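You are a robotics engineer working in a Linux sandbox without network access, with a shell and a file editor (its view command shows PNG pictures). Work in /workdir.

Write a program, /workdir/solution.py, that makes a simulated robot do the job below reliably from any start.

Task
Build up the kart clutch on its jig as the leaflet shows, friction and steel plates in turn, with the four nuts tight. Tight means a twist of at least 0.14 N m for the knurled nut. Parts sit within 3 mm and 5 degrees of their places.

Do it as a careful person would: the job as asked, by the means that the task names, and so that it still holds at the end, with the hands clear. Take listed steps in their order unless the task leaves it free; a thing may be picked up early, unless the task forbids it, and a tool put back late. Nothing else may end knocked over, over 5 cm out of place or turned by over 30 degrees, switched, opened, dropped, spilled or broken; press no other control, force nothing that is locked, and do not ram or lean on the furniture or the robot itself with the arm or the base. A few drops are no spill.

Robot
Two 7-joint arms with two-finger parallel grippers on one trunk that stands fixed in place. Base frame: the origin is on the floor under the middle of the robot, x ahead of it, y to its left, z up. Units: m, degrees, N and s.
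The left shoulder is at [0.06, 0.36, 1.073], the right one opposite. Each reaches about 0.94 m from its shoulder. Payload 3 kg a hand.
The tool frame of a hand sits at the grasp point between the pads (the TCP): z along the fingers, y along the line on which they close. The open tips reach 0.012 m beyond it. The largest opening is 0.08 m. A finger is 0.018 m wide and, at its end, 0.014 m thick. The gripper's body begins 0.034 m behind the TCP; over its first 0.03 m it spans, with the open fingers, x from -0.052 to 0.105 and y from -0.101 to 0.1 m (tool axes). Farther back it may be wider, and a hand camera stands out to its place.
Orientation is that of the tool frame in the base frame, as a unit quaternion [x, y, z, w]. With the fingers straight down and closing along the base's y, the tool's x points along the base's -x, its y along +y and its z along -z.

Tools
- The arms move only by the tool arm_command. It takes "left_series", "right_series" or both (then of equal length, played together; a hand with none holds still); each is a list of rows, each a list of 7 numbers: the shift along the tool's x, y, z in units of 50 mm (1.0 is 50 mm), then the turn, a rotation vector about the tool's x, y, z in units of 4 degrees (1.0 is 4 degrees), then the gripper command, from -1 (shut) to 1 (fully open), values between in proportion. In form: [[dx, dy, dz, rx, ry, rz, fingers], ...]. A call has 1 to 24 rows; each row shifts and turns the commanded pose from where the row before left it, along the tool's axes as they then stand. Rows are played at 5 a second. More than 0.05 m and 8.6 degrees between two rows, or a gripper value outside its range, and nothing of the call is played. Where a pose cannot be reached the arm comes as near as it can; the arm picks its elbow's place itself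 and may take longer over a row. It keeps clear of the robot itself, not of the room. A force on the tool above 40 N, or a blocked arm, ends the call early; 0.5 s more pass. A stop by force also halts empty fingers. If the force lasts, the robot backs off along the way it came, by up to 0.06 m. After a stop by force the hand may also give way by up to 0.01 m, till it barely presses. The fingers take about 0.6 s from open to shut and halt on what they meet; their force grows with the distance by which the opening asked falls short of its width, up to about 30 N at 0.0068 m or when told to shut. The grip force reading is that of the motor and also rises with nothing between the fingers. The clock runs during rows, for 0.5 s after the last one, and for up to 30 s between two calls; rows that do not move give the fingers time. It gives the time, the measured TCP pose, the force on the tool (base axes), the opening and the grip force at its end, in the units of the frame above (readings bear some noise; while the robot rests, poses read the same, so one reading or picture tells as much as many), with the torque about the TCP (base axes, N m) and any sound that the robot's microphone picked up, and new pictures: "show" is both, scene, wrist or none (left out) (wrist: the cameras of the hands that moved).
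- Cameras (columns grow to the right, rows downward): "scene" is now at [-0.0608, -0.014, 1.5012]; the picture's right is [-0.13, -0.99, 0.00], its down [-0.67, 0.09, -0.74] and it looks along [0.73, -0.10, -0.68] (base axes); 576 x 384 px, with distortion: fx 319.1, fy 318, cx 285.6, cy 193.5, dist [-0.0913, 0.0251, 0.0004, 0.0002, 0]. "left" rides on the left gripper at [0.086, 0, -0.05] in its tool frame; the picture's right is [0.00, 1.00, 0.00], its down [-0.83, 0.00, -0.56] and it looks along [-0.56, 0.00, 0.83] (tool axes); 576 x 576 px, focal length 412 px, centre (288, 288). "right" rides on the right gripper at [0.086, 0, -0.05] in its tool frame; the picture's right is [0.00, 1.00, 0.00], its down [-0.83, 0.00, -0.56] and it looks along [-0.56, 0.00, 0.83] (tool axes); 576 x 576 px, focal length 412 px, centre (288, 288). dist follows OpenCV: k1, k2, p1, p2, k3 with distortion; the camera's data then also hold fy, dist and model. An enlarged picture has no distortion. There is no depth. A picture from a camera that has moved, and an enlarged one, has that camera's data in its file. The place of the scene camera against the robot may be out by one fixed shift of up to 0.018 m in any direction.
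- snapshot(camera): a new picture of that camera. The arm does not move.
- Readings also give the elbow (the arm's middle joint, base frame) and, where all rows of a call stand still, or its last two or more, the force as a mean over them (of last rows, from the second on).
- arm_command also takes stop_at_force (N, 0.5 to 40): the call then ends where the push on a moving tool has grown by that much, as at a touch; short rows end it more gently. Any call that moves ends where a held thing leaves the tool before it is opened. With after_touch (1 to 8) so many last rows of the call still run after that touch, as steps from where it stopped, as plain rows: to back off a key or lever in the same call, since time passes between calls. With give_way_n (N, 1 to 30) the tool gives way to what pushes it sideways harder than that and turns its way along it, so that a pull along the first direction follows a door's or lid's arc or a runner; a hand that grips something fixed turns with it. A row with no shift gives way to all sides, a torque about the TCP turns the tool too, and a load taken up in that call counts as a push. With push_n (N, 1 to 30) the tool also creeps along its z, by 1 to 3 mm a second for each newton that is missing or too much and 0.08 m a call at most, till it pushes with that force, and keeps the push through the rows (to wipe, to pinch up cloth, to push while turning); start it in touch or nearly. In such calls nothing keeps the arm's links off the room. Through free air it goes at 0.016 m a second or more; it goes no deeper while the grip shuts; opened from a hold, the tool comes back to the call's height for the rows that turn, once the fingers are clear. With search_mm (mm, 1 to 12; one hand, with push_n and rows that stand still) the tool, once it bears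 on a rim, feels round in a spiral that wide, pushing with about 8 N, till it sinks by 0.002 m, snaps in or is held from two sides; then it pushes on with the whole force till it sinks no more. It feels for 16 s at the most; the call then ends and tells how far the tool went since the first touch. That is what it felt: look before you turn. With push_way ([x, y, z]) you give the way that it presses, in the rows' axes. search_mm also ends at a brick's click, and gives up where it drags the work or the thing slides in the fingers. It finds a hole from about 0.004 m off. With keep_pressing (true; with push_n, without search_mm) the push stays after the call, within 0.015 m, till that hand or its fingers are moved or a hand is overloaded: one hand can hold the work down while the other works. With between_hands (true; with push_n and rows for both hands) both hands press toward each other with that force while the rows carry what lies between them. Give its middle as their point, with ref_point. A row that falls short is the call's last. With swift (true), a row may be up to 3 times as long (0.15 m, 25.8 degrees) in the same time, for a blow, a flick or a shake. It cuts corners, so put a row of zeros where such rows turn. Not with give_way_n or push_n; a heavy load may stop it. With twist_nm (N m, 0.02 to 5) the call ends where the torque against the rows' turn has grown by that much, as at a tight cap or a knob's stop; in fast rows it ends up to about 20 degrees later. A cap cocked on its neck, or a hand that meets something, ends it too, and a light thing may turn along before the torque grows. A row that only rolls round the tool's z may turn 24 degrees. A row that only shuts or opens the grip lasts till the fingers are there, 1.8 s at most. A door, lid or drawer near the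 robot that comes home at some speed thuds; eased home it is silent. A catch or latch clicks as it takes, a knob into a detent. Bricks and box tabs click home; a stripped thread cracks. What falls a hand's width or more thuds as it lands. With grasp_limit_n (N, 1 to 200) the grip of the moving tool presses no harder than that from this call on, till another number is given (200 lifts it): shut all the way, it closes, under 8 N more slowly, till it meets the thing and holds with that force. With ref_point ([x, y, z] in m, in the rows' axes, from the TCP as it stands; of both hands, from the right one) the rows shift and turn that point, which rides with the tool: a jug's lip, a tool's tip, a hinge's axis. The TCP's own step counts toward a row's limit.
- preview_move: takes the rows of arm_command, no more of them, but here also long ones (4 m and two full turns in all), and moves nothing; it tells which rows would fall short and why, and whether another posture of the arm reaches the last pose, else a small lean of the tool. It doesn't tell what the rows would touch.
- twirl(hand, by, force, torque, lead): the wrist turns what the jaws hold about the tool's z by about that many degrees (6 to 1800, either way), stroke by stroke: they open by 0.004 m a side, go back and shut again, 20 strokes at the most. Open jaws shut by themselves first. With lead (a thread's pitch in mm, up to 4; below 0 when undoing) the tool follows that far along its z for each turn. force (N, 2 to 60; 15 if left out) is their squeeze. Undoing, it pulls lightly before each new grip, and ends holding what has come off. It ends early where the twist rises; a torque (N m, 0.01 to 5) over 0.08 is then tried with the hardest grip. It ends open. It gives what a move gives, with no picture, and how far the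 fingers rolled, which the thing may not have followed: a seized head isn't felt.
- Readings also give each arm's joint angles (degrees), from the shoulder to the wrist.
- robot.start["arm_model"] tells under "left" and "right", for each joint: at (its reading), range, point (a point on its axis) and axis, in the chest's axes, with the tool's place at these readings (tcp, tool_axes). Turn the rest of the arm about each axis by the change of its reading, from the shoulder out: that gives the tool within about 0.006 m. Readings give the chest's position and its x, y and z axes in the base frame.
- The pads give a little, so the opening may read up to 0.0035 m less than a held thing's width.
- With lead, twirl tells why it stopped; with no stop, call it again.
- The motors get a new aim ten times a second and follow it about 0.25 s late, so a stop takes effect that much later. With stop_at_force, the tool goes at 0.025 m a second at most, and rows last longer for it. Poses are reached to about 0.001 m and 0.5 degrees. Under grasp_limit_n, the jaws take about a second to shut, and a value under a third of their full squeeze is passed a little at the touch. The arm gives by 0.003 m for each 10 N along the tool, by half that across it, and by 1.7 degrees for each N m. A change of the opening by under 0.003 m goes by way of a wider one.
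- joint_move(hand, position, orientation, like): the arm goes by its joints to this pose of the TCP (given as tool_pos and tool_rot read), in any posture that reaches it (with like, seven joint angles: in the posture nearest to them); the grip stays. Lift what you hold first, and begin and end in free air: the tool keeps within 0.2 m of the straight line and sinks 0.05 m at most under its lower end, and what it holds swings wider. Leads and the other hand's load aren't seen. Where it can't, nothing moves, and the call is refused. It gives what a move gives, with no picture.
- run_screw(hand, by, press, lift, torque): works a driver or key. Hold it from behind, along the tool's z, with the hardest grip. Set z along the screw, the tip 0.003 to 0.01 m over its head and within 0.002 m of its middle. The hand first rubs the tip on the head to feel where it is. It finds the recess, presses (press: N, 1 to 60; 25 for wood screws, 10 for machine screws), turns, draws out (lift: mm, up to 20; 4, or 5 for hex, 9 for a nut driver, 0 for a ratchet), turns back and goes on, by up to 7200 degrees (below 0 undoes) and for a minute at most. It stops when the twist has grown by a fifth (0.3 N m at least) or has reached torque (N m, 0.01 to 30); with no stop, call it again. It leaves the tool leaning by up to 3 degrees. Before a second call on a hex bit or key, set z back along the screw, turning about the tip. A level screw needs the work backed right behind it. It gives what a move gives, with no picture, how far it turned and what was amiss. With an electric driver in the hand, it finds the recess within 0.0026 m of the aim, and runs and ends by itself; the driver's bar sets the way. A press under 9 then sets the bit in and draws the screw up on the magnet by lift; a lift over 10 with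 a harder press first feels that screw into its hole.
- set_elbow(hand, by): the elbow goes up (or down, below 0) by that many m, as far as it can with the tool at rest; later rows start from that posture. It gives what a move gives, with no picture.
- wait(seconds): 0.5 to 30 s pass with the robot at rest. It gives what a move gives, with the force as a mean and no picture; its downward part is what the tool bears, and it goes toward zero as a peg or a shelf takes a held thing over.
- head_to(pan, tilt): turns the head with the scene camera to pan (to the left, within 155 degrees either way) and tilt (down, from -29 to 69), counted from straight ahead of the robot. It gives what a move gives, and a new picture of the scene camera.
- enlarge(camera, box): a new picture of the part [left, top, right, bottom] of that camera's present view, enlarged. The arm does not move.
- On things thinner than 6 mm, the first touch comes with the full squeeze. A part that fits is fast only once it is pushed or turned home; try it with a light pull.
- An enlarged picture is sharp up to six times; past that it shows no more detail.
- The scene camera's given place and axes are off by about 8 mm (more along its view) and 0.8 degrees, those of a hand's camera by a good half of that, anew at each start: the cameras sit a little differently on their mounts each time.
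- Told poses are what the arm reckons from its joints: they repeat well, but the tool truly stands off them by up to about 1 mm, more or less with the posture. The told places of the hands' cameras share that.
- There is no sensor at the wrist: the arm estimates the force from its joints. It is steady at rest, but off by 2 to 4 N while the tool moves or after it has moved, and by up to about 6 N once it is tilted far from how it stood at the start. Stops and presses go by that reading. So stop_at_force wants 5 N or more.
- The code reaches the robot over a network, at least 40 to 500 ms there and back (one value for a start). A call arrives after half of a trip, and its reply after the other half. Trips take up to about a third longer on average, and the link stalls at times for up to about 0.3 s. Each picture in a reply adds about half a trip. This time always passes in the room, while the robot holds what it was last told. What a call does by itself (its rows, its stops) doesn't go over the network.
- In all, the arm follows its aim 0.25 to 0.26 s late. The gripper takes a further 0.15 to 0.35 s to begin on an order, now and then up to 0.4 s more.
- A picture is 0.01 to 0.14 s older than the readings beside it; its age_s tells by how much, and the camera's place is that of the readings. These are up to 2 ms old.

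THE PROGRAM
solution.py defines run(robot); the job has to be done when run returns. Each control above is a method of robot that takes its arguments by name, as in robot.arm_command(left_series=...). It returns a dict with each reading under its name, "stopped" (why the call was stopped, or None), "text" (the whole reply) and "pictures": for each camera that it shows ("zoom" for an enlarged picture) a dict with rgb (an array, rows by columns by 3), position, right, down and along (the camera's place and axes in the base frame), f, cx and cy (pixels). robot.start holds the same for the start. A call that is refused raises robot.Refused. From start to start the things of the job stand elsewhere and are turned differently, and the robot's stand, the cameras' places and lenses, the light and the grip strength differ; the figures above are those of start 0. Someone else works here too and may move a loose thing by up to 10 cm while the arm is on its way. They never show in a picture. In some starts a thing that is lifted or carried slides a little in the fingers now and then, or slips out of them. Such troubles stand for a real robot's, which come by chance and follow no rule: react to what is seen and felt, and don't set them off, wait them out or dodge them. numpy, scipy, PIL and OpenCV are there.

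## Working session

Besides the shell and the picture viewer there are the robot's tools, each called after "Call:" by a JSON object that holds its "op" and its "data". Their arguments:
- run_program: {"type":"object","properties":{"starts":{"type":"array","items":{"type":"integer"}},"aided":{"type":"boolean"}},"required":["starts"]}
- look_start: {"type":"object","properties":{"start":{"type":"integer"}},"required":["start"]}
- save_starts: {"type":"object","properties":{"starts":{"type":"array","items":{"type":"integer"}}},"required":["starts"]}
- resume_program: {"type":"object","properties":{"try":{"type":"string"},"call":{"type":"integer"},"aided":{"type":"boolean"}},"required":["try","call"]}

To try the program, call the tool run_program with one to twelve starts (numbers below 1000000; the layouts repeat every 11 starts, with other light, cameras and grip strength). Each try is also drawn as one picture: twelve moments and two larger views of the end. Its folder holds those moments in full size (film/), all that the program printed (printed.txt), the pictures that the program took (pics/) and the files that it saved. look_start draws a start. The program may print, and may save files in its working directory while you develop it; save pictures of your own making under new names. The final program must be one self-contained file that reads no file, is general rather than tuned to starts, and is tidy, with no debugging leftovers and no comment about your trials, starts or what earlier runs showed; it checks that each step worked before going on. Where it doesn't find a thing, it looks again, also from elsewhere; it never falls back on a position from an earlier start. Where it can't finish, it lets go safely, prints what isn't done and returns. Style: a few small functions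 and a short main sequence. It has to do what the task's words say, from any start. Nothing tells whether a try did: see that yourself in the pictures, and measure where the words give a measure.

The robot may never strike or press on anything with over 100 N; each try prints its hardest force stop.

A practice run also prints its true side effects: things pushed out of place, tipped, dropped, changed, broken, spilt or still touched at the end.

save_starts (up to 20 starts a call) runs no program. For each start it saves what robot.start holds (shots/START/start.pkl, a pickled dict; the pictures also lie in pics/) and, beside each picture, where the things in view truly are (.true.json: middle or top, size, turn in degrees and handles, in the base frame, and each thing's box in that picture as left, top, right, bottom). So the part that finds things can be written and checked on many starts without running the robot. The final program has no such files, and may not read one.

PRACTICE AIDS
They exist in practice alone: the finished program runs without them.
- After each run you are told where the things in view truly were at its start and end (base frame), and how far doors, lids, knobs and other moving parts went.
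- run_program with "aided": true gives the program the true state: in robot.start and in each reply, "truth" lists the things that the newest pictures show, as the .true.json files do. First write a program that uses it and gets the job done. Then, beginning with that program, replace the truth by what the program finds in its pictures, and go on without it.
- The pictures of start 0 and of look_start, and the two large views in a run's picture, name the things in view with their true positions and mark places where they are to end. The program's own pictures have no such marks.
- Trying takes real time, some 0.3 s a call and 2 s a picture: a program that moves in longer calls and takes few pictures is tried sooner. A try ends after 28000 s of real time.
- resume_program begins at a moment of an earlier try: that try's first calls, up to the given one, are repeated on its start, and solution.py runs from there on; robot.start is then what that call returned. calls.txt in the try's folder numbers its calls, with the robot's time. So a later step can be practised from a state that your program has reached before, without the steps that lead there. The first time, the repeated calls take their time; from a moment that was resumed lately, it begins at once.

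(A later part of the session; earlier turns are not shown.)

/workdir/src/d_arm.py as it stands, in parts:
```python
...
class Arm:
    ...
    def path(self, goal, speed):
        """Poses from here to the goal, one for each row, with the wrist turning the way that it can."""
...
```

Call:
{"op": "run_program", "data": {"starts": [57,58,59,60,61,62,63,64,65,66]}}

```text
start 57: the program ran to its end; ended at 1281 s after 629 calls; force stops 0; side effects: none; picture: runs/033_start57/film.png
truly, at the start (base frame, m): bronze sleeve middle [0.731, -0.071, 0.749], turned -73.0 degrees; clutch basket middle [0.852, -0.343, 0.763], turned -108.0 degrees; thrust washer middle [0.72, -0.24, 0.75], turned -90.0 degrees; clutch hub middle [0.913, -0.535, 0.77], turned -54.0 degrees; friction plate middle [0.652, 0.036, 0.754], turned -96.0 degrees; steel plate middle [0.661, -0.356, 0.753], turned -83.0 degrees; friction plate middle [0.669, 0.196, 0.754], turned -96.0 degrees; steel plate middle [0.68, -0.515, 0.753], turned -83.0 degrees; friction plate middle [0.839, 0.177, 0.754], turned -83.0 degrees; pusher middle [0.713, -0.123, 0.758], turned -90.0 degrees; release bearing middle [0.709, -0.176, 0.744], turned -81.0 degrees; pressure plate middle [0.859, 0.018, 0.76], turned -83.0 degrees; clutch spring middle [0.672, -0.08, 0.754], turned -95.0 degrees; clutch spring middle [0.746, -0.015, 0.754], turned -94.0 degrees; clutch spring middle [0.657, -0.187, 0.754], turned -82.0 degrees; clutch spring middle [0.749, -0.173, 0.754], turned -80.0 degrees
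truly, at the end (base frame, m): clutch basket middle [0.834, -0.171, 0.785], turned -94.0 degrees; clutch hub middle [0.835, -0.17, 0.813], turned 87.0 degrees; friction plate middle [0.835, -0.171, 0.789], turned -94.0 degrees; friction plate middle [0.835, -0.171, 0.794], turned -94.0 degrees; friction plate middle [0.834, -0.171, 0.799], turned -94.0 degrees; pusher middle [0.835, -0.17, 0.803], turned -109.0 degrees; release bearing middle [0.835, -0.17, 0.809], turned -129.0 degrees; pressure plate middle [0.835, -0.17, 0.809], turned -93.0 degrees; clutch spring middle [0.814, -0.188, 0.82], turned -84.0 degrees; clutch spring middle [0.853, -0.19, 0.82], turned -80.0 degrees; clutch spring middle [0.855, -0.151, 0.82], turned -56.0 degrees; clutch spring middle [0.816, -0.151, 0.82], turned -132.0 degrees; knurled nut middle [0.815, -0.189, 0.839], turned -158.0 degrees; knurled nut middle [0.855, -0.152, 0.839], turned -151.0 degrees; knurled nut middle [0.817, -0.15, 0.839], turned -116.0 degrees; knurled nut middle [0.853, -0.191, 0.839], turned -116.0 degrees
The clutch is built up and its four nuts are tight.

start 58: the program ran to its end; ended at 611 s after 193 calls; force stops 0; side effects: none; picture: runs/033_start58/film.png
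truly, at the start (base frame, m): bronze sleeve middle [0.862, -0.079, 0.749], turned -98.0 degrees; clutch basket middle [0.856, -0.327, 0.763], turned -121.0 degrees; thrust washer middle [0.723, -0.244, 0.75], turned -79.0 degrees; clutch hub middle [0.86, -0.58, 0.77], turned -75.0 degrees; friction plate middle [0.679, 0.044, 0.754], turned -81.0 degrees; steel plate middle [0.647, -0.386, 0.753], turned -87.0 degrees; friction plate middle [0.653, 0.202, 0.754], turned -81.0 degrees; steel plate middle [0.655, -0.545, 0.753], turned -87.0 degrees; friction plate middle [0.82, 0.239, 0.754], turned -82.0 degrees; pusher middle [0.718, -0.107, 0.758], turned -86.0 degrees; release bearing middle [0.788, -0.074, 0.744], turned -59.0 degrees; pressure plate middle [0.843, 0.08, 0.76], turned -82.0 degrees; clutch spring middle [0.717, -0.173, 0.754], turned -101.0 degrees; clutch spring middle [0.665, -0.127, 0.754], turned -75.0 degrees; clutch spring middle [0.655, -0.216, 0.754], turned -81.0 degrees; clutch spring middle [0.678, -0.168, 0.754], turned -109.0 degrees
truly, at the end (base frame, m): bronze sleeve middle [0.907, -0.045, 0.749], turned -103.0 degrees; clutch basket middle [0.856, -0.327, 0.763], turned -121.0 degrees; thrust washer middle [0.723, -0.244, 0.75], turned -79.0 degrees; clutch hub middle [0.86, -0.58, 0.77], turned -75.0 degrees; friction plate middle [0.679, 0.044, 0.754], turned -81.0 degrees; steel plate middle [0.647, -0.386, 0.753], turned -87.0 degrees; friction plate middle [0.653, 0.202, 0.754], turned -81.0 degrees; steel plate middle [0.655, -0.545, 0.753], turned -87.0 degrees; friction plate middle [0.82, 0.239, 0.754], turned -82.0 degrees; pusher middle [0.718, -0.107, 0.758], turned -86.0 degrees; release bearing middle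 [0.754, -0.031, 0.744], turned -104.0 degrees; pressure plate middle [0.843, 0.08, 0.76], turned -82.0 degrees; clutch spring middle [0.717, -0.173, 0.754], turned -101.0 degrees; clutch spring middle [0.665, -0.127, 0.754], turned -75.0 degrees; clutch spring middle [0.655, -0.216, 0.754], turned -81.0 degrees; clutch spring middle [0.678, -0.168, 0.754], turned -109.0 degrees
Looking again, as the fingers missed the bronze sleeve.
Looking again, as the bronze sleeve is out of reach.
Looking again, as the bronze sleeve is out of reach.
Looking again, as the bronze sleeve is out of reach.
Looking again, as the bronze sleeve is out of reach.
Looking again, as the bronze sleeve is out of reach.
Looking again, as the bronze sleeve is out of reach.
Looking again, as the bronze sleeve is out of reach.
Stopped, as the bronze sleeve could not be built in. Not done: bronze sleeve, clutch basket, thrust washer, clutch hub, friction plate, steel plate, friction plate, steel plate, friction plate, pusher, release bearing, pressure plate, clutch spring, clutch spring, clutch spring, clutch spring, knurled nut, knurled nut, knurled nut, knurled nut

start 59: the program ran to its end; ended at 1271 s after 610 calls; force stops 1, the hardest at 40 N; side effects: none; picture: runs/033_start59/film.png
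truly, at the start (base frame, m): bronze sleeve middle [0.727, -0.073, 0.749], turned -102.0 degrees; clutch basket middle [0.847, -0.317, 0.763], turned -107.0 degrees; thrust washer middle [0.72, -0.24, 0.75], turned -90.0 degrees; clutch hub middle [0.832, -0.515, 0.77], turned -59.0 degrees; friction plate middle [0.722, 0.057, 0.754], turned -81.0 degrees; steel plate middle [0.664, -0.374, 0.753], turned -87.0 degrees; friction plate middle [0.697, 0.215, 0.754], turned -81.0 degrees; steel plate middle [0.671, -0.534, 0.753], turned -87.0 degrees; friction plate middle [0.881, 0.205, 0.754], turned -91.0 degrees; pusher middle [0.735, -0.133, 0.758], turned -86.0 degrees; release bearing middle [0.713, -0.185, 0.744], turned -92.0 degrees; pressure plate middle [0.879, 0.045, 0.76], turned -91.0 degrees; clutch spring middle [0.677, -0.08, 0.754], turned -81.0 degrees; clutch spring middle [0.671, -0.152, 0.754], turned -67.0 degrees; clutch spring middle [0.651, -0.19, 0.754], turned -80.0 degrees; clutch spring middle [0.658, -0.253, 0.754], turned -82.0 degrees
truly, at the end (base frame, m): bronze sleeve middle [0.835, -0.17, 0.771], turned -118.0 degrees; clutch basket middle [0.835, -0.17, 0.785], turned -94.0 degrees; clutch hub middle [0.835, -0.17, 0.813], turned -3.0 degrees; friction plate middle [0.835, -0.17, 0.789], turned -94.0 degrees; friction plate middle [0.835, -0.17, 0.794], turned -94.0 degrees; steel plate middle [0.834, -0.17, 0.797], turned -93.0 degrees; friction plate middle [0.835, -0.17, 0.799], turned -94.0 degrees; pusher middle [0.834, -0.17, 0.803], turned -73.0 degrees; release bearing middle [0.834, -0.169, 0.809], turned -170.0 degrees; pressure plate middle [0.834, -0.17, 0.809], turned -3.0 degrees; clutch spring middle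 [0.814, -0.188, 0.82], turned -67.0 degrees; clutch spring middle [0.853, -0.19, 0.82], turned -45.0 degrees; clutch spring middle [0.854, -0.152, 0.82], turned -51.0 degrees; clutch spring middle [0.816, -0.151, 0.82], turned -67.0 degrees; knurled nut middle [0.816, -0.15, 0.839], turned -128.0 degrees; knurled nut middle [0.815, -0.189, 0.839], turned -139.0 degrees
The clutch is built up and its four nuts are tight.

start 60: the program ran to its end; ended at 663 s after 180 calls; force stops 0; side effects: none; picture: runs/033_start60/film.png
truly, at the start (base frame, m): bronze sleeve middle [0.708, -0.049, 0.749], turned -74.0 degrees; clutch basket middle [0.856, -0.36, 0.763], turned -64.0 degrees; thrust washer middle [0.727, -0.249, 0.75], turned -98.0 degrees; clutch hub middle [0.817, -0.551, 0.77], turned -112.0 degrees; friction plate middle [0.677, 0.073, 0.754], turned -92.0 degrees; steel plate middle [0.639, -0.39, 0.753], turned -90.0 degrees; friction plate middle [0.683, 0.233, 0.754], turned -92.0 degrees; steel plate middle [0.639, -0.55, 0.753], turned -90.0 degrees; friction plate middle [0.833, 0.134, 0.754], turned -80.0 degrees; pusher middle [0.716, -0.12, 0.758], turned -76.0 degrees; release bearing middle [0.739, -0.185, 0.744], turned -94.0 degrees; pressure plate middle [0.862, -0.023, 0.76], turned -80.0 degrees; clutch spring middle [0.652, -0.032, 0.754], turned -96.0 degrees; clutch spring middle [0.662, -0.12, 0.754], turned -91.0 degrees; clutch spring middle [0.752, -0.074, 0.754], turned -88.0 degrees; clutch spring middle [0.725, -0.372, 0.754], turned -116.0 degrees
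truly, at the end (base frame, m): bronze sleeve middle [0.835, -0.171, 0.771], turned -89.0 degrees; clutch basket middle [0.823, -0.228, 0.79], turned -84.0 degrees; thrust washer middle [0.727, -0.249, 0.75], turned -98.0 degrees; clutch hub middle [0.817, -0.551, 0.77], turned -112.0 degrees; friction plate middle [0.677, 0.073, 0.754], turned -92.0 degrees; steel plate middle [0.639, -0.39, 0.753], turned -90.0 degrees; friction plate middle [0.683, 0.233, 0.754], turned -92.0 degrees; steel plate middle [0.639, -0.55, 0.753], turned -90.0 degrees; friction plate middle [0.833, 0.134, 0.754], turned -80.0 degrees; pusher middle [0.716, -0.12, 0.758], turned -76.0 degrees; release bearing middle [0.616, -0.191, 0.744], turned -94.0 degrees; pressure plate middle [0.862, -0.023, 0.76], turned -80.0 degrees; clutch spring middle [0.652, -0.032, 0.754], turned -96.0 degrees; clutch spring middle [0.662, -0.12, 0.754], turned -91.0 degrees; clutch spring middle [0.752, -0.074, 0.754], turned -88.0 degrees; clutch spring middle [0.725, -0.372, 0.754], turned -116.0 degrees
Looking again, as the right arm was stopped in row 8 (right hand): the held thing left the tool; the commanded pose is now the measured one.
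Stopped, as no clutch basket was found. Not done: clutch basket, thrust washer, clutch hub, friction plate, steel plate, friction plate, steel plate, friction plate, pusher, release bearing, pressure plate, clutch spring, clutch spring, clutch spring, clutch spring, knurled nut, knurled nut, knurled nut, knurled nut

start 61: the program ran to its end; ended at 1246 s after 643 calls; force stops 0; side effects: none; picture: runs/033_start61/film.png
truly, at the start (base frame, m): bronze sleeve middle [0.749, -0.043, 0.749], turned -124.0 degrees; clutch basket middle [0.864, -0.356, 0.763], turned -72.0 degrees; thrust washer middle [0.735, -0.31, 0.75], turned -95.0 degrees; clutch hub middle [0.839, -0.536, 0.77], turned -98.0 degrees; friction plate middle [0.644, 0.044, 0.754], turned -94.0 degrees; steel plate middle [0.637, -0.357, 0.753], turned -89.0 degrees; friction plate middle [0.655, 0.204, 0.754], turned -94.0 degrees; steel plate middle [0.64, -0.517, 0.753], turned -89.0 degrees; friction plate middle [0.843, 0.177, 0.754], turned -90.0 degrees; pusher middle [0.725, -0.129, 0.758], turned -87.0 degrees; release bearing middle [0.728, -0.238, 0.744], turned -103.0 degrees; pressure plate middle [0.842, 0.017, 0.76], turned -90.0 degrees; clutch spring middle [0.681, -0.087, 0.754], turned -85.0 degrees; clutch spring middle [0.68, -0.133, 0.754], turned -58.0 degrees; clutch spring middle [0.781, -0.091, 0.754], turned -74.0 degrees; clutch spring middle [0.675, -0.247, 0.754], turned -113.0 degrees
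truly, at the end (base frame, m): bronze sleeve middle [0.835, -0.17, 0.771], turned -139.0 degrees; clutch basket middle [0.835, -0.17, 0.785], turned -49.0 degrees; clutch hub middle [0.835, -0.17, 0.813], turned -93.0 degrees; friction plate middle [0.835, -0.17, 0.789], turned -94.0 degrees; friction plate middle [0.835, -0.17, 0.794], turned -94.0 degrees; friction plate middle [0.835, -0.17, 0.799], turned -94.0 degrees; pusher middle [0.834, -0.17, 0.803], turned -107.0 degrees; release bearing middle [0.835, -0.17, 0.809], turned -123.0 degrees; pressure plate middle [0.835, -0.17, 0.809], turned -94.0 degrees; clutch spring middle [0.815, -0.188, 0.82], turned -75.0 degrees; clutch spring middle [0.817, -0.151, 0.82], turned -108.0 degrees; clutch spring middle [0.854, -0.152, 0.82], turned -49.0 degrees; clutch spring middle [0.853, -0.19, 0.82], turned -87.0 degrees; knurled nut middle [0.815, -0.188, 0.839], turned -126.0 degrees; knurled nut middle [0.853, -0.19, 0.839], turned -158.0 degrees; knurled nut middle [0.817, -0.15, 0.839], turned -129.0 degrees
Looking again, as the left arm was stopped in row 5 (left hand): the held thing left the tool; the commanded pose is now the measured one.
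The clutch is built up and its four nuts are tight.

start 62: the program ran to its end; ended at 1574 s after 680 calls; force stops 0; side effects: none; picture: runs/033_start62/film.png
truly, at the start (base frame, m): bronze sleeve middle [0.747, -0.079, 0.749], turned -84.0 degrees; clutch basket middle [0.889, -0.363, 0.763], turned -103.0 degrees; thrust washer middle [0.72, -0.292, 0.75], turned -113.0 degrees; clutch hub middle [0.878, -0.526, 0.77], turned -112.0 degrees; friction plate middle [0.656, 0.051, 0.754], turned -95.0 degrees; steel plate middle [0.66, -0.415, 0.753], turned -67.0 degrees; friction plate middle [0.669, 0.211, 0.754], turned -95.0 degrees; steel plate middle [0.722, -0.563, 0.753], turned -67.0 degrees; friction plate middle [0.827, 0.142, 0.754], turned -84.0 degrees; pusher middle [0.724, -0.141, 0.758], turned -94.0 degrees; release bearing middle [0.747, -0.194, 0.744], turned -57.0 degrees; pressure plate middle [0.844, -0.017, 0.76], turned -84.0 degrees; clutch spring middle [0.679, -0.07, 0.754], turned -75.0 degrees; clutch spring middle [0.675, -0.13, 0.754], turned -70.0 degrees; clutch spring middle [0.663, -0.2, 0.754], turned -89.0 degrees; clutch spring middle [0.667, -0.271, 0.754], turned -109.0 degrees
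truly, at the end (base frame, m): bronze sleeve middle [0.835, -0.17, 0.771], turned 135.0 degrees; clutch basket middle [0.836, -0.17, 0.785], turned -48.0 degrees; clutch hub middle [0.835, -0.17, 0.813], turned -92.0 degrees; friction plate middle [0.836, -0.17, 0.789], turned -93.0 degrees; friction plate middle [0.835, -0.17, 0.794], turned -93.0 degrees; friction plate middle [0.836, -0.17, 0.799], turned -92.0 degrees; pusher middle [0.835, -0.17, 0.803], turned -119.0 degrees; release bearing middle [0.835, -0.17, 0.809], turned -60.0 degrees; pressure plate middle [0.835, -0.17, 0.809], turned -92.0 degrees; clutch spring middle [0.853, -0.19, 0.82], turned -62.0 degrees; clutch spring middle [0.816, -0.151, 0.82], turned -17.0 degrees; clutch spring middle [0.854, -0.152, 0.82], turned -62.0 degrees; clutch spring middle [0.815, -0.188, 0.82], turned -82.0 degrees; knurled nut middle [0.854, -0.191, 0.839], turned -95.0 degrees; knurled nut middle [0.815, -0.189, 0.839], turned -135.0 degrees; knurled nut middle [0.816, -0.15, 0.839], turned -110.0 degrees
Looking again, as the right arm was stopped in row 7 (right hand): the held thing left the tool; the commanded pose is now the measured one.
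Looking again, as the right arm was stopped in row 5 (right hand): the held thing left the tool; the commanded pose is now the measured one.
The clutch is built up and its four nuts are tight.

start 63: the program ran to its end; ended at 1217 s after 562 calls; force stops 0; side effects: none; picture: runs/033_start63/film.png
truly, at the start (base frame, m): bronze sleeve middle [0.722, -0.087, 0.749], turned -82.0 degrees; clutch basket middle [0.835, -0.337, 0.763], turned -108.0 degrees; thrust washer middle [0.718, -0.25, 0.75], turned -95.0 degrees; clutch hub middle [0.832, -0.507, 0.77], turned -64.0 degrees; friction plate middle [0.665, 0.014, 0.754], turned -87.0 degrees; steel plate middle [0.677, -0.424, 0.753], turned -90.0 degrees; friction plate middle [0.657, 0.174, 0.754], turned -87.0 degrees; steel plate middle [0.676, -0.584, 0.753], turned -90.0 degrees; friction plate middle [0.828, 0.167, 0.754], turned -92.0 degrees; pusher middle [0.735, -0.135, 0.758], turned -85.0 degrees; release bearing middle [0.709, -0.183, 0.744], turned -87.0 degrees; pressure plate middle [0.822, 0.007, 0.76], turned -92.0 degrees; clutch spring middle [0.672, -0.107, 0.754], turned -93.0 degrees; clutch spring middle [0.661, -0.15, 0.754], turned -90.0 degrees; clutch spring middle [0.671, -0.208, 0.754], turned -94.0 degrees; clutch spring middle [0.7, -0.308, 0.754], turned -104.0 degrees
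truly, at the end (base frame, m): bronze sleeve middle [0.835, -0.171, 0.771], turned -131.0 degrees; clutch basket middle [0.835, -0.171, 0.785], turned -93.0 degrees; clutch hub middle [0.835, -0.17, 0.813], turned -2.0 degrees; friction plate middle [0.835, -0.171, 0.789], turned -93.0 degrees; friction plate middle [0.835, -0.17, 0.794], turned -93.0 degrees; friction plate middle [0.835, -0.17, 0.799], turned -93.0 degrees; pusher middle [0.835, -0.17, 0.803], turned -103.0 degrees; release bearing middle [0.835, -0.17, 0.809], turned -104.0 degrees; pressure plate middle [0.835, -0.17, 0.809], turned -93.0 degrees; clutch spring middle [0.815, -0.189, 0.82], turned -66.0 degrees; clutch spring middle [0.853, -0.19, 0.82], turned -63.0 degrees; clutch spring middle [0.854, -0.152, 0.82], turned -67.0 degrees; clutch spring middle [0.816, -0.151, 0.82], turned -77.0 degrees; knurled nut middle [0.815, -0.189, 0.839], turned -158.0 degrees; knurled nut middle [0.816, -0.15, 0.839], turned -99.0 degrees; knurled nut middle [0.854, -0.19, 0.839], turned -100.0 degrees
The clutch is built up and its four nuts are tight.

start 64: the program ran to its end; ended at 1553 s after 671 calls; force stops 0; side effects: none; picture: runs/033_start64/film.png
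truly, at the start (base frame, m): bronze sleeve middle [0.755, -0.089, 0.749], turned -96.0 degrees; clutch basket middle [0.811, -0.394, 0.763], turned -86.0 degrees; thrust washer middle [0.724, -0.259, 0.75], turned -87.0 degrees; clutch hub middle [0.819, -0.534, 0.77], turned -91.0 degrees; friction plate middle [0.67, 0.019, 0.754], turned -88.0 degrees; steel plate middle [0.651, -0.384, 0.753], turned -93.0 degrees; friction plate middle [0.665, 0.179, 0.754], turned -88.0 degrees; steel plate middle [0.643, -0.544, 0.753], turned -93.0 degrees; friction plate middle [0.826, 0.167, 0.754], turned -78.0 degrees; pusher middle [0.725, -0.142, 0.758], turned -90.0 degrees; release bearing middle [0.751, -0.192, 0.744], turned -92.0 degrees; pressure plate middle [0.861, 0.01, 0.76], turned -78.0 degrees; clutch spring middle [0.653, -0.101, 0.754], turned -113.0 degrees; clutch spring middle [0.791, -0.267, 0.754], turned -100.0 degrees; clutch spring middle [0.671, -0.168, 0.754], turned -110.0 degrees; clutch spring middle [0.651, -0.27, 0.754], turned -82.0 degrees
truly, at the end (base frame, m): bronze sleeve middle [0.835, -0.17, 0.771], turned -36.0 degrees; clutch basket middle [0.835, -0.17, 0.785], turned -93.0 degrees; clutch hub middle [0.835, -0.17, 0.813], turned -3.0 degrees; friction plate middle [0.835, -0.17, 0.789], turned -93.0 degrees; friction plate middle [0.835, -0.17, 0.794], turned -93.0 degrees; friction plate middle [0.835, -0.17, 0.799], turned -93.0 degrees; pusher middle [0.835, -0.17, 0.803], turned -102.0 degrees; release bearing middle [0.835, -0.17, 0.809], turned -94.0 degrees; pressure plate middle [0.835, -0.17, 0.809], turned 177.0 degrees; clutch spring middle [0.814, -0.188, 0.82], turned 100.0 degrees; clutch spring middle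 [0.816, -0.151, 0.82], turned -116.0 degrees; clutch spring middle [0.854, -0.152, 0.82], turned -83.0 degrees; clutch spring middle [0.853, -0.19, 0.82], turned -54.0 degrees; knurled nut middle [0.853, -0.191, 0.839], turned 139.0 degrees; knurled nut middle [0.815, -0.189, 0.839], turned 171.0 degrees; knurled nut middle [0.817, -0.15, 0.839], turned -72.0 degrees
Looking again, as the right arm was stopped in row 1 (right hand): the held thing left the tool; the commanded pose is now the measured one.
The clutch is built up and its four nuts are tight.

start 65: the program ran to its end; ended at 1695 s after 697 calls; force stops 0; side effects: none; picture: runs/033_start65/film.png
truly, at the start (base frame, m): bronze sleeve middle [0.754, -0.092, 0.749], turned -107.0 degrees; clutch basket middle [0.856, -0.385, 0.763], turned -89.0 degrees; thrust washer middle [0.72, -0.24, 0.75], turned -90.0 degrees; clutch hub middle [0.881, -0.56, 0.77], turned -92.0 degrees; friction plate middle [0.658, 0.022, 0.754], turned -91.0 degrees; steel plate middle [0.646, -0.351, 0.753], turned -79.0 degrees; friction plate middle [0.659, 0.182, 0.754], turned -91.0 degrees; steel plate middle [0.675, -0.508, 0.753], turned -79.0 degrees; friction plate middle [0.826, 0.158, 0.754], turned -92.0 degrees; pusher middle [0.721, -0.141, 0.758], turned -93.0 degrees; release bearing middle [0.725, -0.188, 0.744], turned -90.0 degrees; pressure plate middle [0.821, -0.002, 0.76], turned -92.0 degrees; clutch spring middle [0.697, -0.097, 0.754], turned -112.0 degrees; clutch spring middle [0.676, -0.155, 0.754], turned -103.0 degrees; clutch spring middle [0.782, -0.295, 0.754], turned -66.0 degrees; clutch spring middle [0.669, -0.235, 0.754], turned -80.0 degrees
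truly, at the end (base frame, m): bronze sleeve middle [0.835, -0.17, 0.771], turned -37.0 degrees; clutch basket middle [0.836, -0.17, 0.785], turned -92.0 degrees; clutch hub middle [0.835, -0.17, 0.813], turned 88.0 degrees; friction plate middle [0.836, -0.171, 0.789], turned -93.0 degrees; friction plate middle [0.836, -0.171, 0.794], turned -93.0 degrees; steel plate middle [0.835, -0.17, 0.797], turned -93.0 degrees; friction plate middle [0.836, -0.171, 0.799], turned -93.0 degrees; pusher middle [0.835, -0.17, 0.803], turned -80.0 degrees; release bearing middle [0.835, -0.17, 0.809], turned -152.0 degrees; pressure plate middle [0.835, -0.17, 0.809], turned -93.0 degrees; clutch spring middle [0.816, -0.151, 0.82], turned -48.0 degrees; clutch spring middle [0.853, -0.19, 0.82], turned -60.0 degrees; clutch spring middle [0.815, -0.188, 0.82], turned -62.0 degrees; clutch spring middle [0.854, -0.152, 0.82], turned -53.0 degrees; knurled nut middle [0.816, -0.15, 0.839], turned -113.0 degrees; knurled nut middle [0.815, -0.189, 0.839], turned -154.0 degrees
Looking again, as the right arm was stopped in row 8 (right hand): the held thing left the tool; the commanded pose is now the measured one.
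The clutch is built up and its four nuts are tight.

start 66: the program ran to its end; ended at 1233 s after 618 calls; force stops 0; side effects: none; picture: runs/033_start66/film.png
truly, at the start (base frame, m): bronze sleeve middle [0.738, -0.082, 0.749], turned -93.0 degrees; clutch basket middle [0.856, -0.331, 0.763], turned -112.0 degrees; thrust washer middle [0.723, -0.242, 0.75], turned -93.0 degrees; clutch hub middle [0.95, -0.494, 0.77], turned -79.0 degrees; friction plate middle [0.658, 0.036, 0.754], turned -95.0 degrees; steel plate middle [0.688, -0.361, 0.753], turned -80.0 degrees; friction plate middle [0.672, 0.195, 0.754], turned -95.0 degrees; steel plate middle [0.715, -0.519, 0.753], turned -80.0 degrees; friction plate middle [0.83, 0.15, 0.754], turned -78.0 degrees; pusher middle [0.724, -0.129, 0.758], turned -91.0 degrees; release bearing middle [0.717, -0.178, 0.744], turned -101.0 degrees; pressure plate middle [0.862, -0.006, 0.76], turned -78.0 degrees; clutch spring middle [0.667, -0.059, 0.754], turned -96.0 degrees; clutch spring middle [0.68, -0.131, 0.754], turned -96.0 degrees; clutch spring middle [0.655, -0.198, 0.754], turned -80.0 degrees; clutch spring middle [0.656, -0.252, 0.754], turned -100.0 degrees
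truly, at the end (base frame, m): clutch basket middle [0.834, -0.17, 0.785], turned -93.0 degrees; clutch hub middle [0.835, -0.17, 0.813], turned 88.0 degrees; friction plate middle [0.834, -0.17, 0.789], turned -92.0 degrees; friction plate middle [0.834, -0.17, 0.794], turned -93.0 degrees; steel plate middle [0.836, -0.169, 0.797], turned -92.0 degrees; friction plate middle [0.834, -0.17, 0.799], turned -93.0 degrees; pusher middle [0.835, -0.17, 0.803], turned -106.0 degrees; release bearing middle [0.835, -0.17, 0.809], turned -146.0 degrees; pressure plate middle [0.835, -0.169, 0.809], turned 178.0 degrees; clutch spring middle [0.853, -0.189, 0.82], turned -78.0 degrees; clutch spring middle [0.815, -0.188, 0.82], turned -69.0 degrees; clutch spring middle [0.854, -0.151, 0.82], turned -52.0 degrees; clutch spring middle [0.816, -0.151, 0.82], turned -83.0 degrees; knurled nut middle [0.816, -0.15, 0.839], turned -97.0 degrees; knurled nut middle [0.815, -0.189, 0.839], turned -153.0 degrees; knurled nut middle [0.854, -0.19, 0.839], turned -111.0 degrees
The clutch is built up and its four nuts are tight.
```

View /workdir/runs/033_start58/film.png

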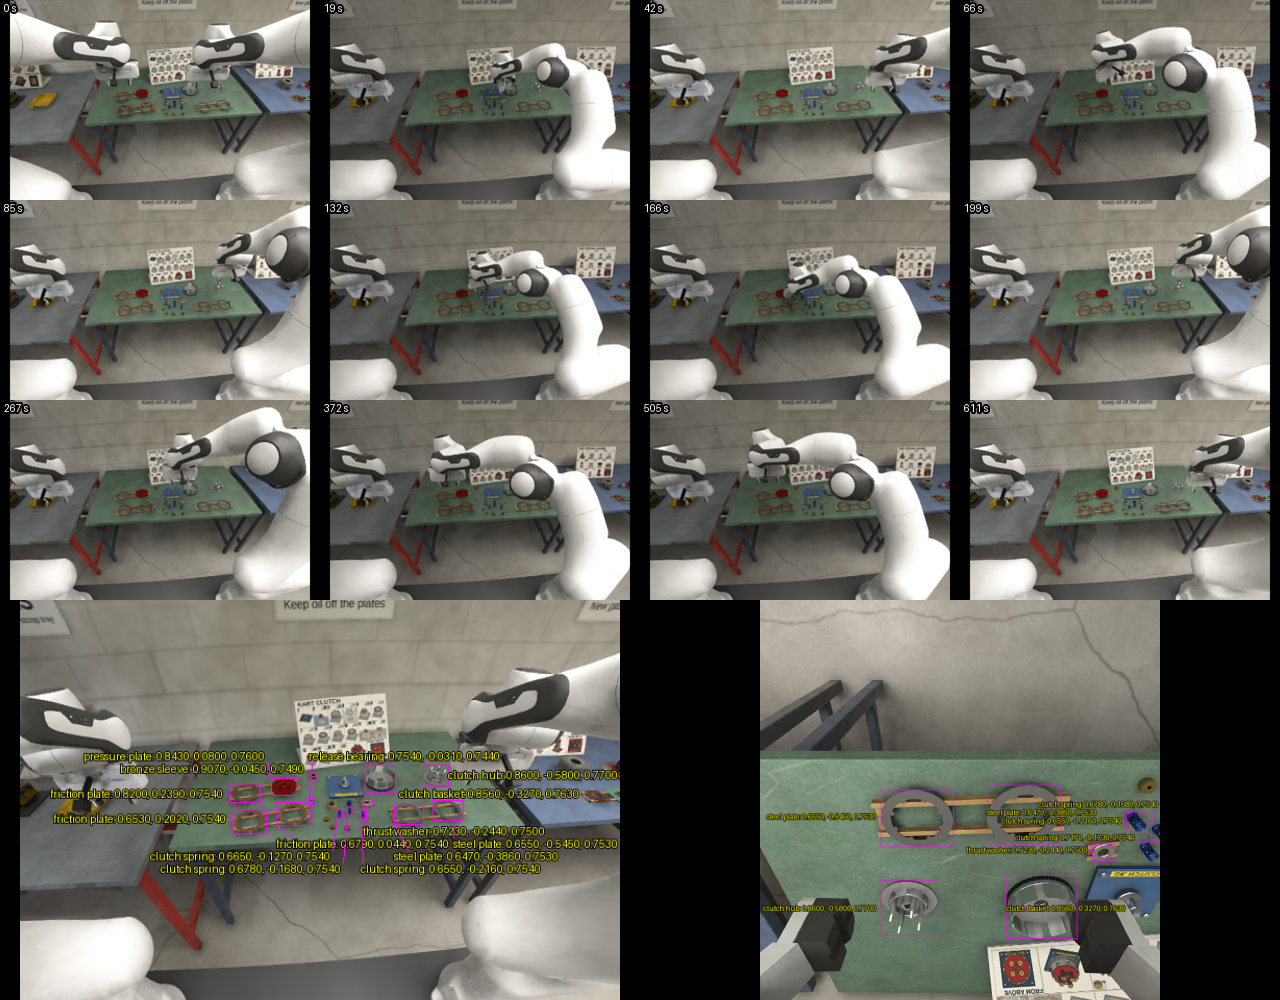

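View /workdir/runs/033_start60/film.png

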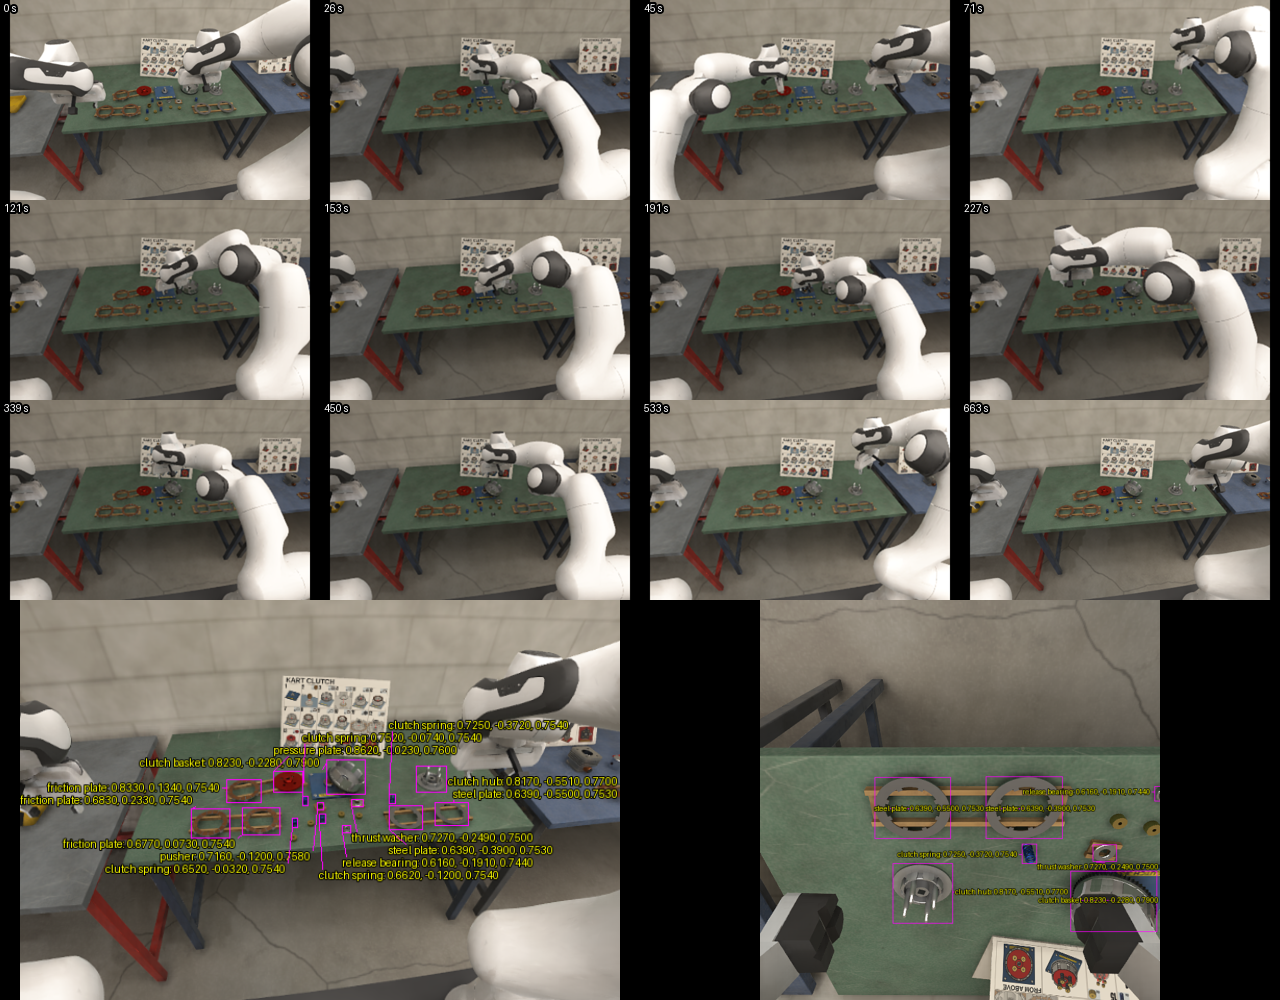

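```bash
cd /workdir; ls runs/033_start58; ls runs/033_start58/pics | head -150 | tr '\n' ' '; echo; cut -c1-200 runs/033_start58/calls.txt | sed -n 60,140p
```

```text
calls.txt
film
film.png
pics
printed.txt
solution.py
000_left.json 000_left.png 000_right.json 000_right.png 000_scene.json 000_scene.png 005_right.json 005_right.png 007_zoom.json 007_zoom.png 010_zoom.json 010_zoom.png 012_zoom.json 012_zoom.png 015_zoom.json 015_zoom.png 017_zoom.json 017_zoom.png 025_zoom.json 025_zoom.png 027_zoom.json 027_zoom.png 033_zoom.json 033_zoom.png 036_zoom.json 036_zoom.png 039_zoom.json 039_zoom.png 041_zoom.json 041_zoom.png 048_right.json 048_right.png 050_right.json 050_right.png 053_right.json 053_right.png 055_right.json 055_right.png 058_right.json 058_right.png 060_right.json 060_right.png 063_right.json 063_right.png 065_right.json 065_right.png 068_right.json 068_right.png 071_zoom.json 071_zoom.png 073_zoom.json 073_zoom.png 076_zoom.json 076_zoom.png 078_zoom.json 078_zoom.png 081_zoom.json 081_zoom.png 088_zoom.json 088_zoom.png 097_zoom.json 097_zoom.png 109_zoom.json 109_zoom.png 111_zoom.json 111_zoom.png 114_right.json 114_right.png 116_right.json 116_right.png 118_right.json 118_right.png 121_zoom.json 121_zoom.png 123_zoom.json 123_zoom.png 129_zoom.json 129_zoom.png 131_zoom.json 131_zoom.png 133_right.json 133_right.png 136_right.json 136_right.png 138_right.json 138_right.png 144_zoom.json 144_zoom.png 146_zoom.json 146_zoom.png 148_right.json 148_right.png 151_right.json 151_right.png 153_right.json 153_right.png 159_zoom.json 159_zoom.png 161_zoom.json 161_zoom.png 163_right.json 163_right.png 165_right.json 165_right.png 168_right.json 168_right.png 174_zoom.json 174_zoom.png 176_zoom.json 176_zoom.png 178_right.json 178_right.png 180_right.json 180_right.png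 182_right.json 182_right.png 188_zoom.json 188_zoom.png 190_zoom.json 190_zoom.png 192_right.json 192_right.png 194_right.json 194_right.png 196_right.json 196_right.png 202_zoom.json 202_zoom.png 204_zoom.json 204_zoom.png 206_right.json 206_right.png 208_right.json 208_right.png 210_right.json 210_right.png 216_zoom.json 216_zoom.png 218_zoom.json 218_zoom.png 220_right.json 220_right.png 222_right.json 222_right.png 224_right.json 224_right.png 
60 132.2 s enlarge
61 135.1 s arm_command
62 135.2 s enlarge
63 146.6 s arm_command
64 146.7 s enlarge
65 150.3 s arm_command
66 151.7 s arm_command
67 152.9 s arm_command
68 154.3 s arm_command
69 156.9 s arm_command
70 157.0 s enlarge
71 160.9 s arm_command
72 162.1 s arm_command
73 163.3 s arm_command
74 164.5 s arm_command
75 166.4 s arm_command
76 173.0 s arm_command
77 175.0 s arm_command
78 175.1 s enlarge
79 178.2 s arm_command
80 179.6 s arm_command
81 180.8 s arm_command
82 182.0 s arm_command
83 183.1 s arm_command
84 184.7 s arm_command
85 188.5 s arm_command
86 189.6 s joint_move
87 193.2 s arm_command
88 193.2 s enlarge
89 196.2 s arm_command
90 196.2 s enlarge
91 199.3 s arm_command
92 199.4 s snapshot
93 202.1 s arm_command
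94 202.2 s snapshot
95 204.9 s arm_command
96 205.0 s snapshot
97 237.7 s arm_command
98 237.8 s enlarge
99 240.6 s arm_command
100 240.7 s enlarge
101 249.3 s arm_command
102 252.6 s arm_command
103 254.2 s joint_move
104 257.8 s arm_command
105 257.9 s enlarge
106 260.8 s arm_command
107 260.9 s enlarge
108 263.9 s arm_command
109 264.0 s snapshot
110 266.7 s arm_command
111 266.8 s snapshot
112 269.5 s arm_command
113 269.6 s snapshot
114 300.6 s arm_command
115 304.4 s arm_command
116 305.3 s joint_move
117 308.9 s arm_command
118 309.0 s enlarge
119 311.9 s arm_command
120 312.0 s enlarge
121 315.0 s arm_command
122 315.1 s snapshot
123 317.8 s arm_command
124 317.9 s snapshot
125 320.6 s arm_command
126 320.7 s snapshot
127 351.7 s arm_command
128 355.5 s arm_command
129 356.4 s joint_move
130 360.1 s arm_command
131 360.1 s enlarge
132 363.0 s arm_command
133 363.1 s enlarge
134 366.2 s arm_command
135 366.3 s snapshot
136 369.0 s arm_command
137 369.1 s snapshot
138 371.7 s arm_command
139 371.8 s snapshot
140 402.9 s arm_command
```

```bash
cd /workdir && cat > dev/sheet.py <<'EOF'
import sys,glob,cv2,numpy as np,os
run=sys.argv[1]; lo,hi=int(sys.argv[2]),int(sys.argv[3]); size=int(sys.argv[4]) if len(sys.argv)>4 else 400
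fs=[f for f in sorted(glob.glob(f'/workdir/runs/{run}/pics/*.png')) if lo<=int(os.path.basename(f).split('_')[0])<=hi]
ims=[]
for f in fs:
    im=cv2.resize(cv2.imread(f),(size,size),interpolation=cv2.INTER_AREA); cv2.putText(im,os.path.basename(f),(5,18),0,0.6,(0,255,255),2); ims.append(im)
n=max(1,1600//size)
while len(ims)%n: ims.append(np.zeros_like(ims[0]))
cv2.imwrite('/workdir/tmp/a.png',np.vstack([np.hstack(ims[i:i+n]) for i in range(0,len(ims),n)]))
print([os.path.basename(f) for f in fs])
EOF
python3 dev/sheet.py 033_start58 58 123; cat runs/033_start58/pics/097_zoom.json
```

```text
['058_right.png', '060_right.png', '063_right.png', '065_right.png', '068_right.png', '071_zoom.png', '073_zoom.png', '076_zoom.png', '078_zoom.png', '081_zoom.png', '088_zoom.png', '097_zoom.png', '109_zoom.png', '111_zoom.png', '114_right.png', '116_right.png', '118_right.png', '121_zoom.png', '123_zoom.png']
{"position": [0.7656, -0.107, 0.8383], "right": [-0.2652, 0.9642, -0.0056], "down": [0.5471, 0.1552, 0.8226], "along": [0.7939, 0.2152, -0.5686], "f": 1483.4, "cx": 259.2, "cy": 421.2, "age_s": 0.033}
```

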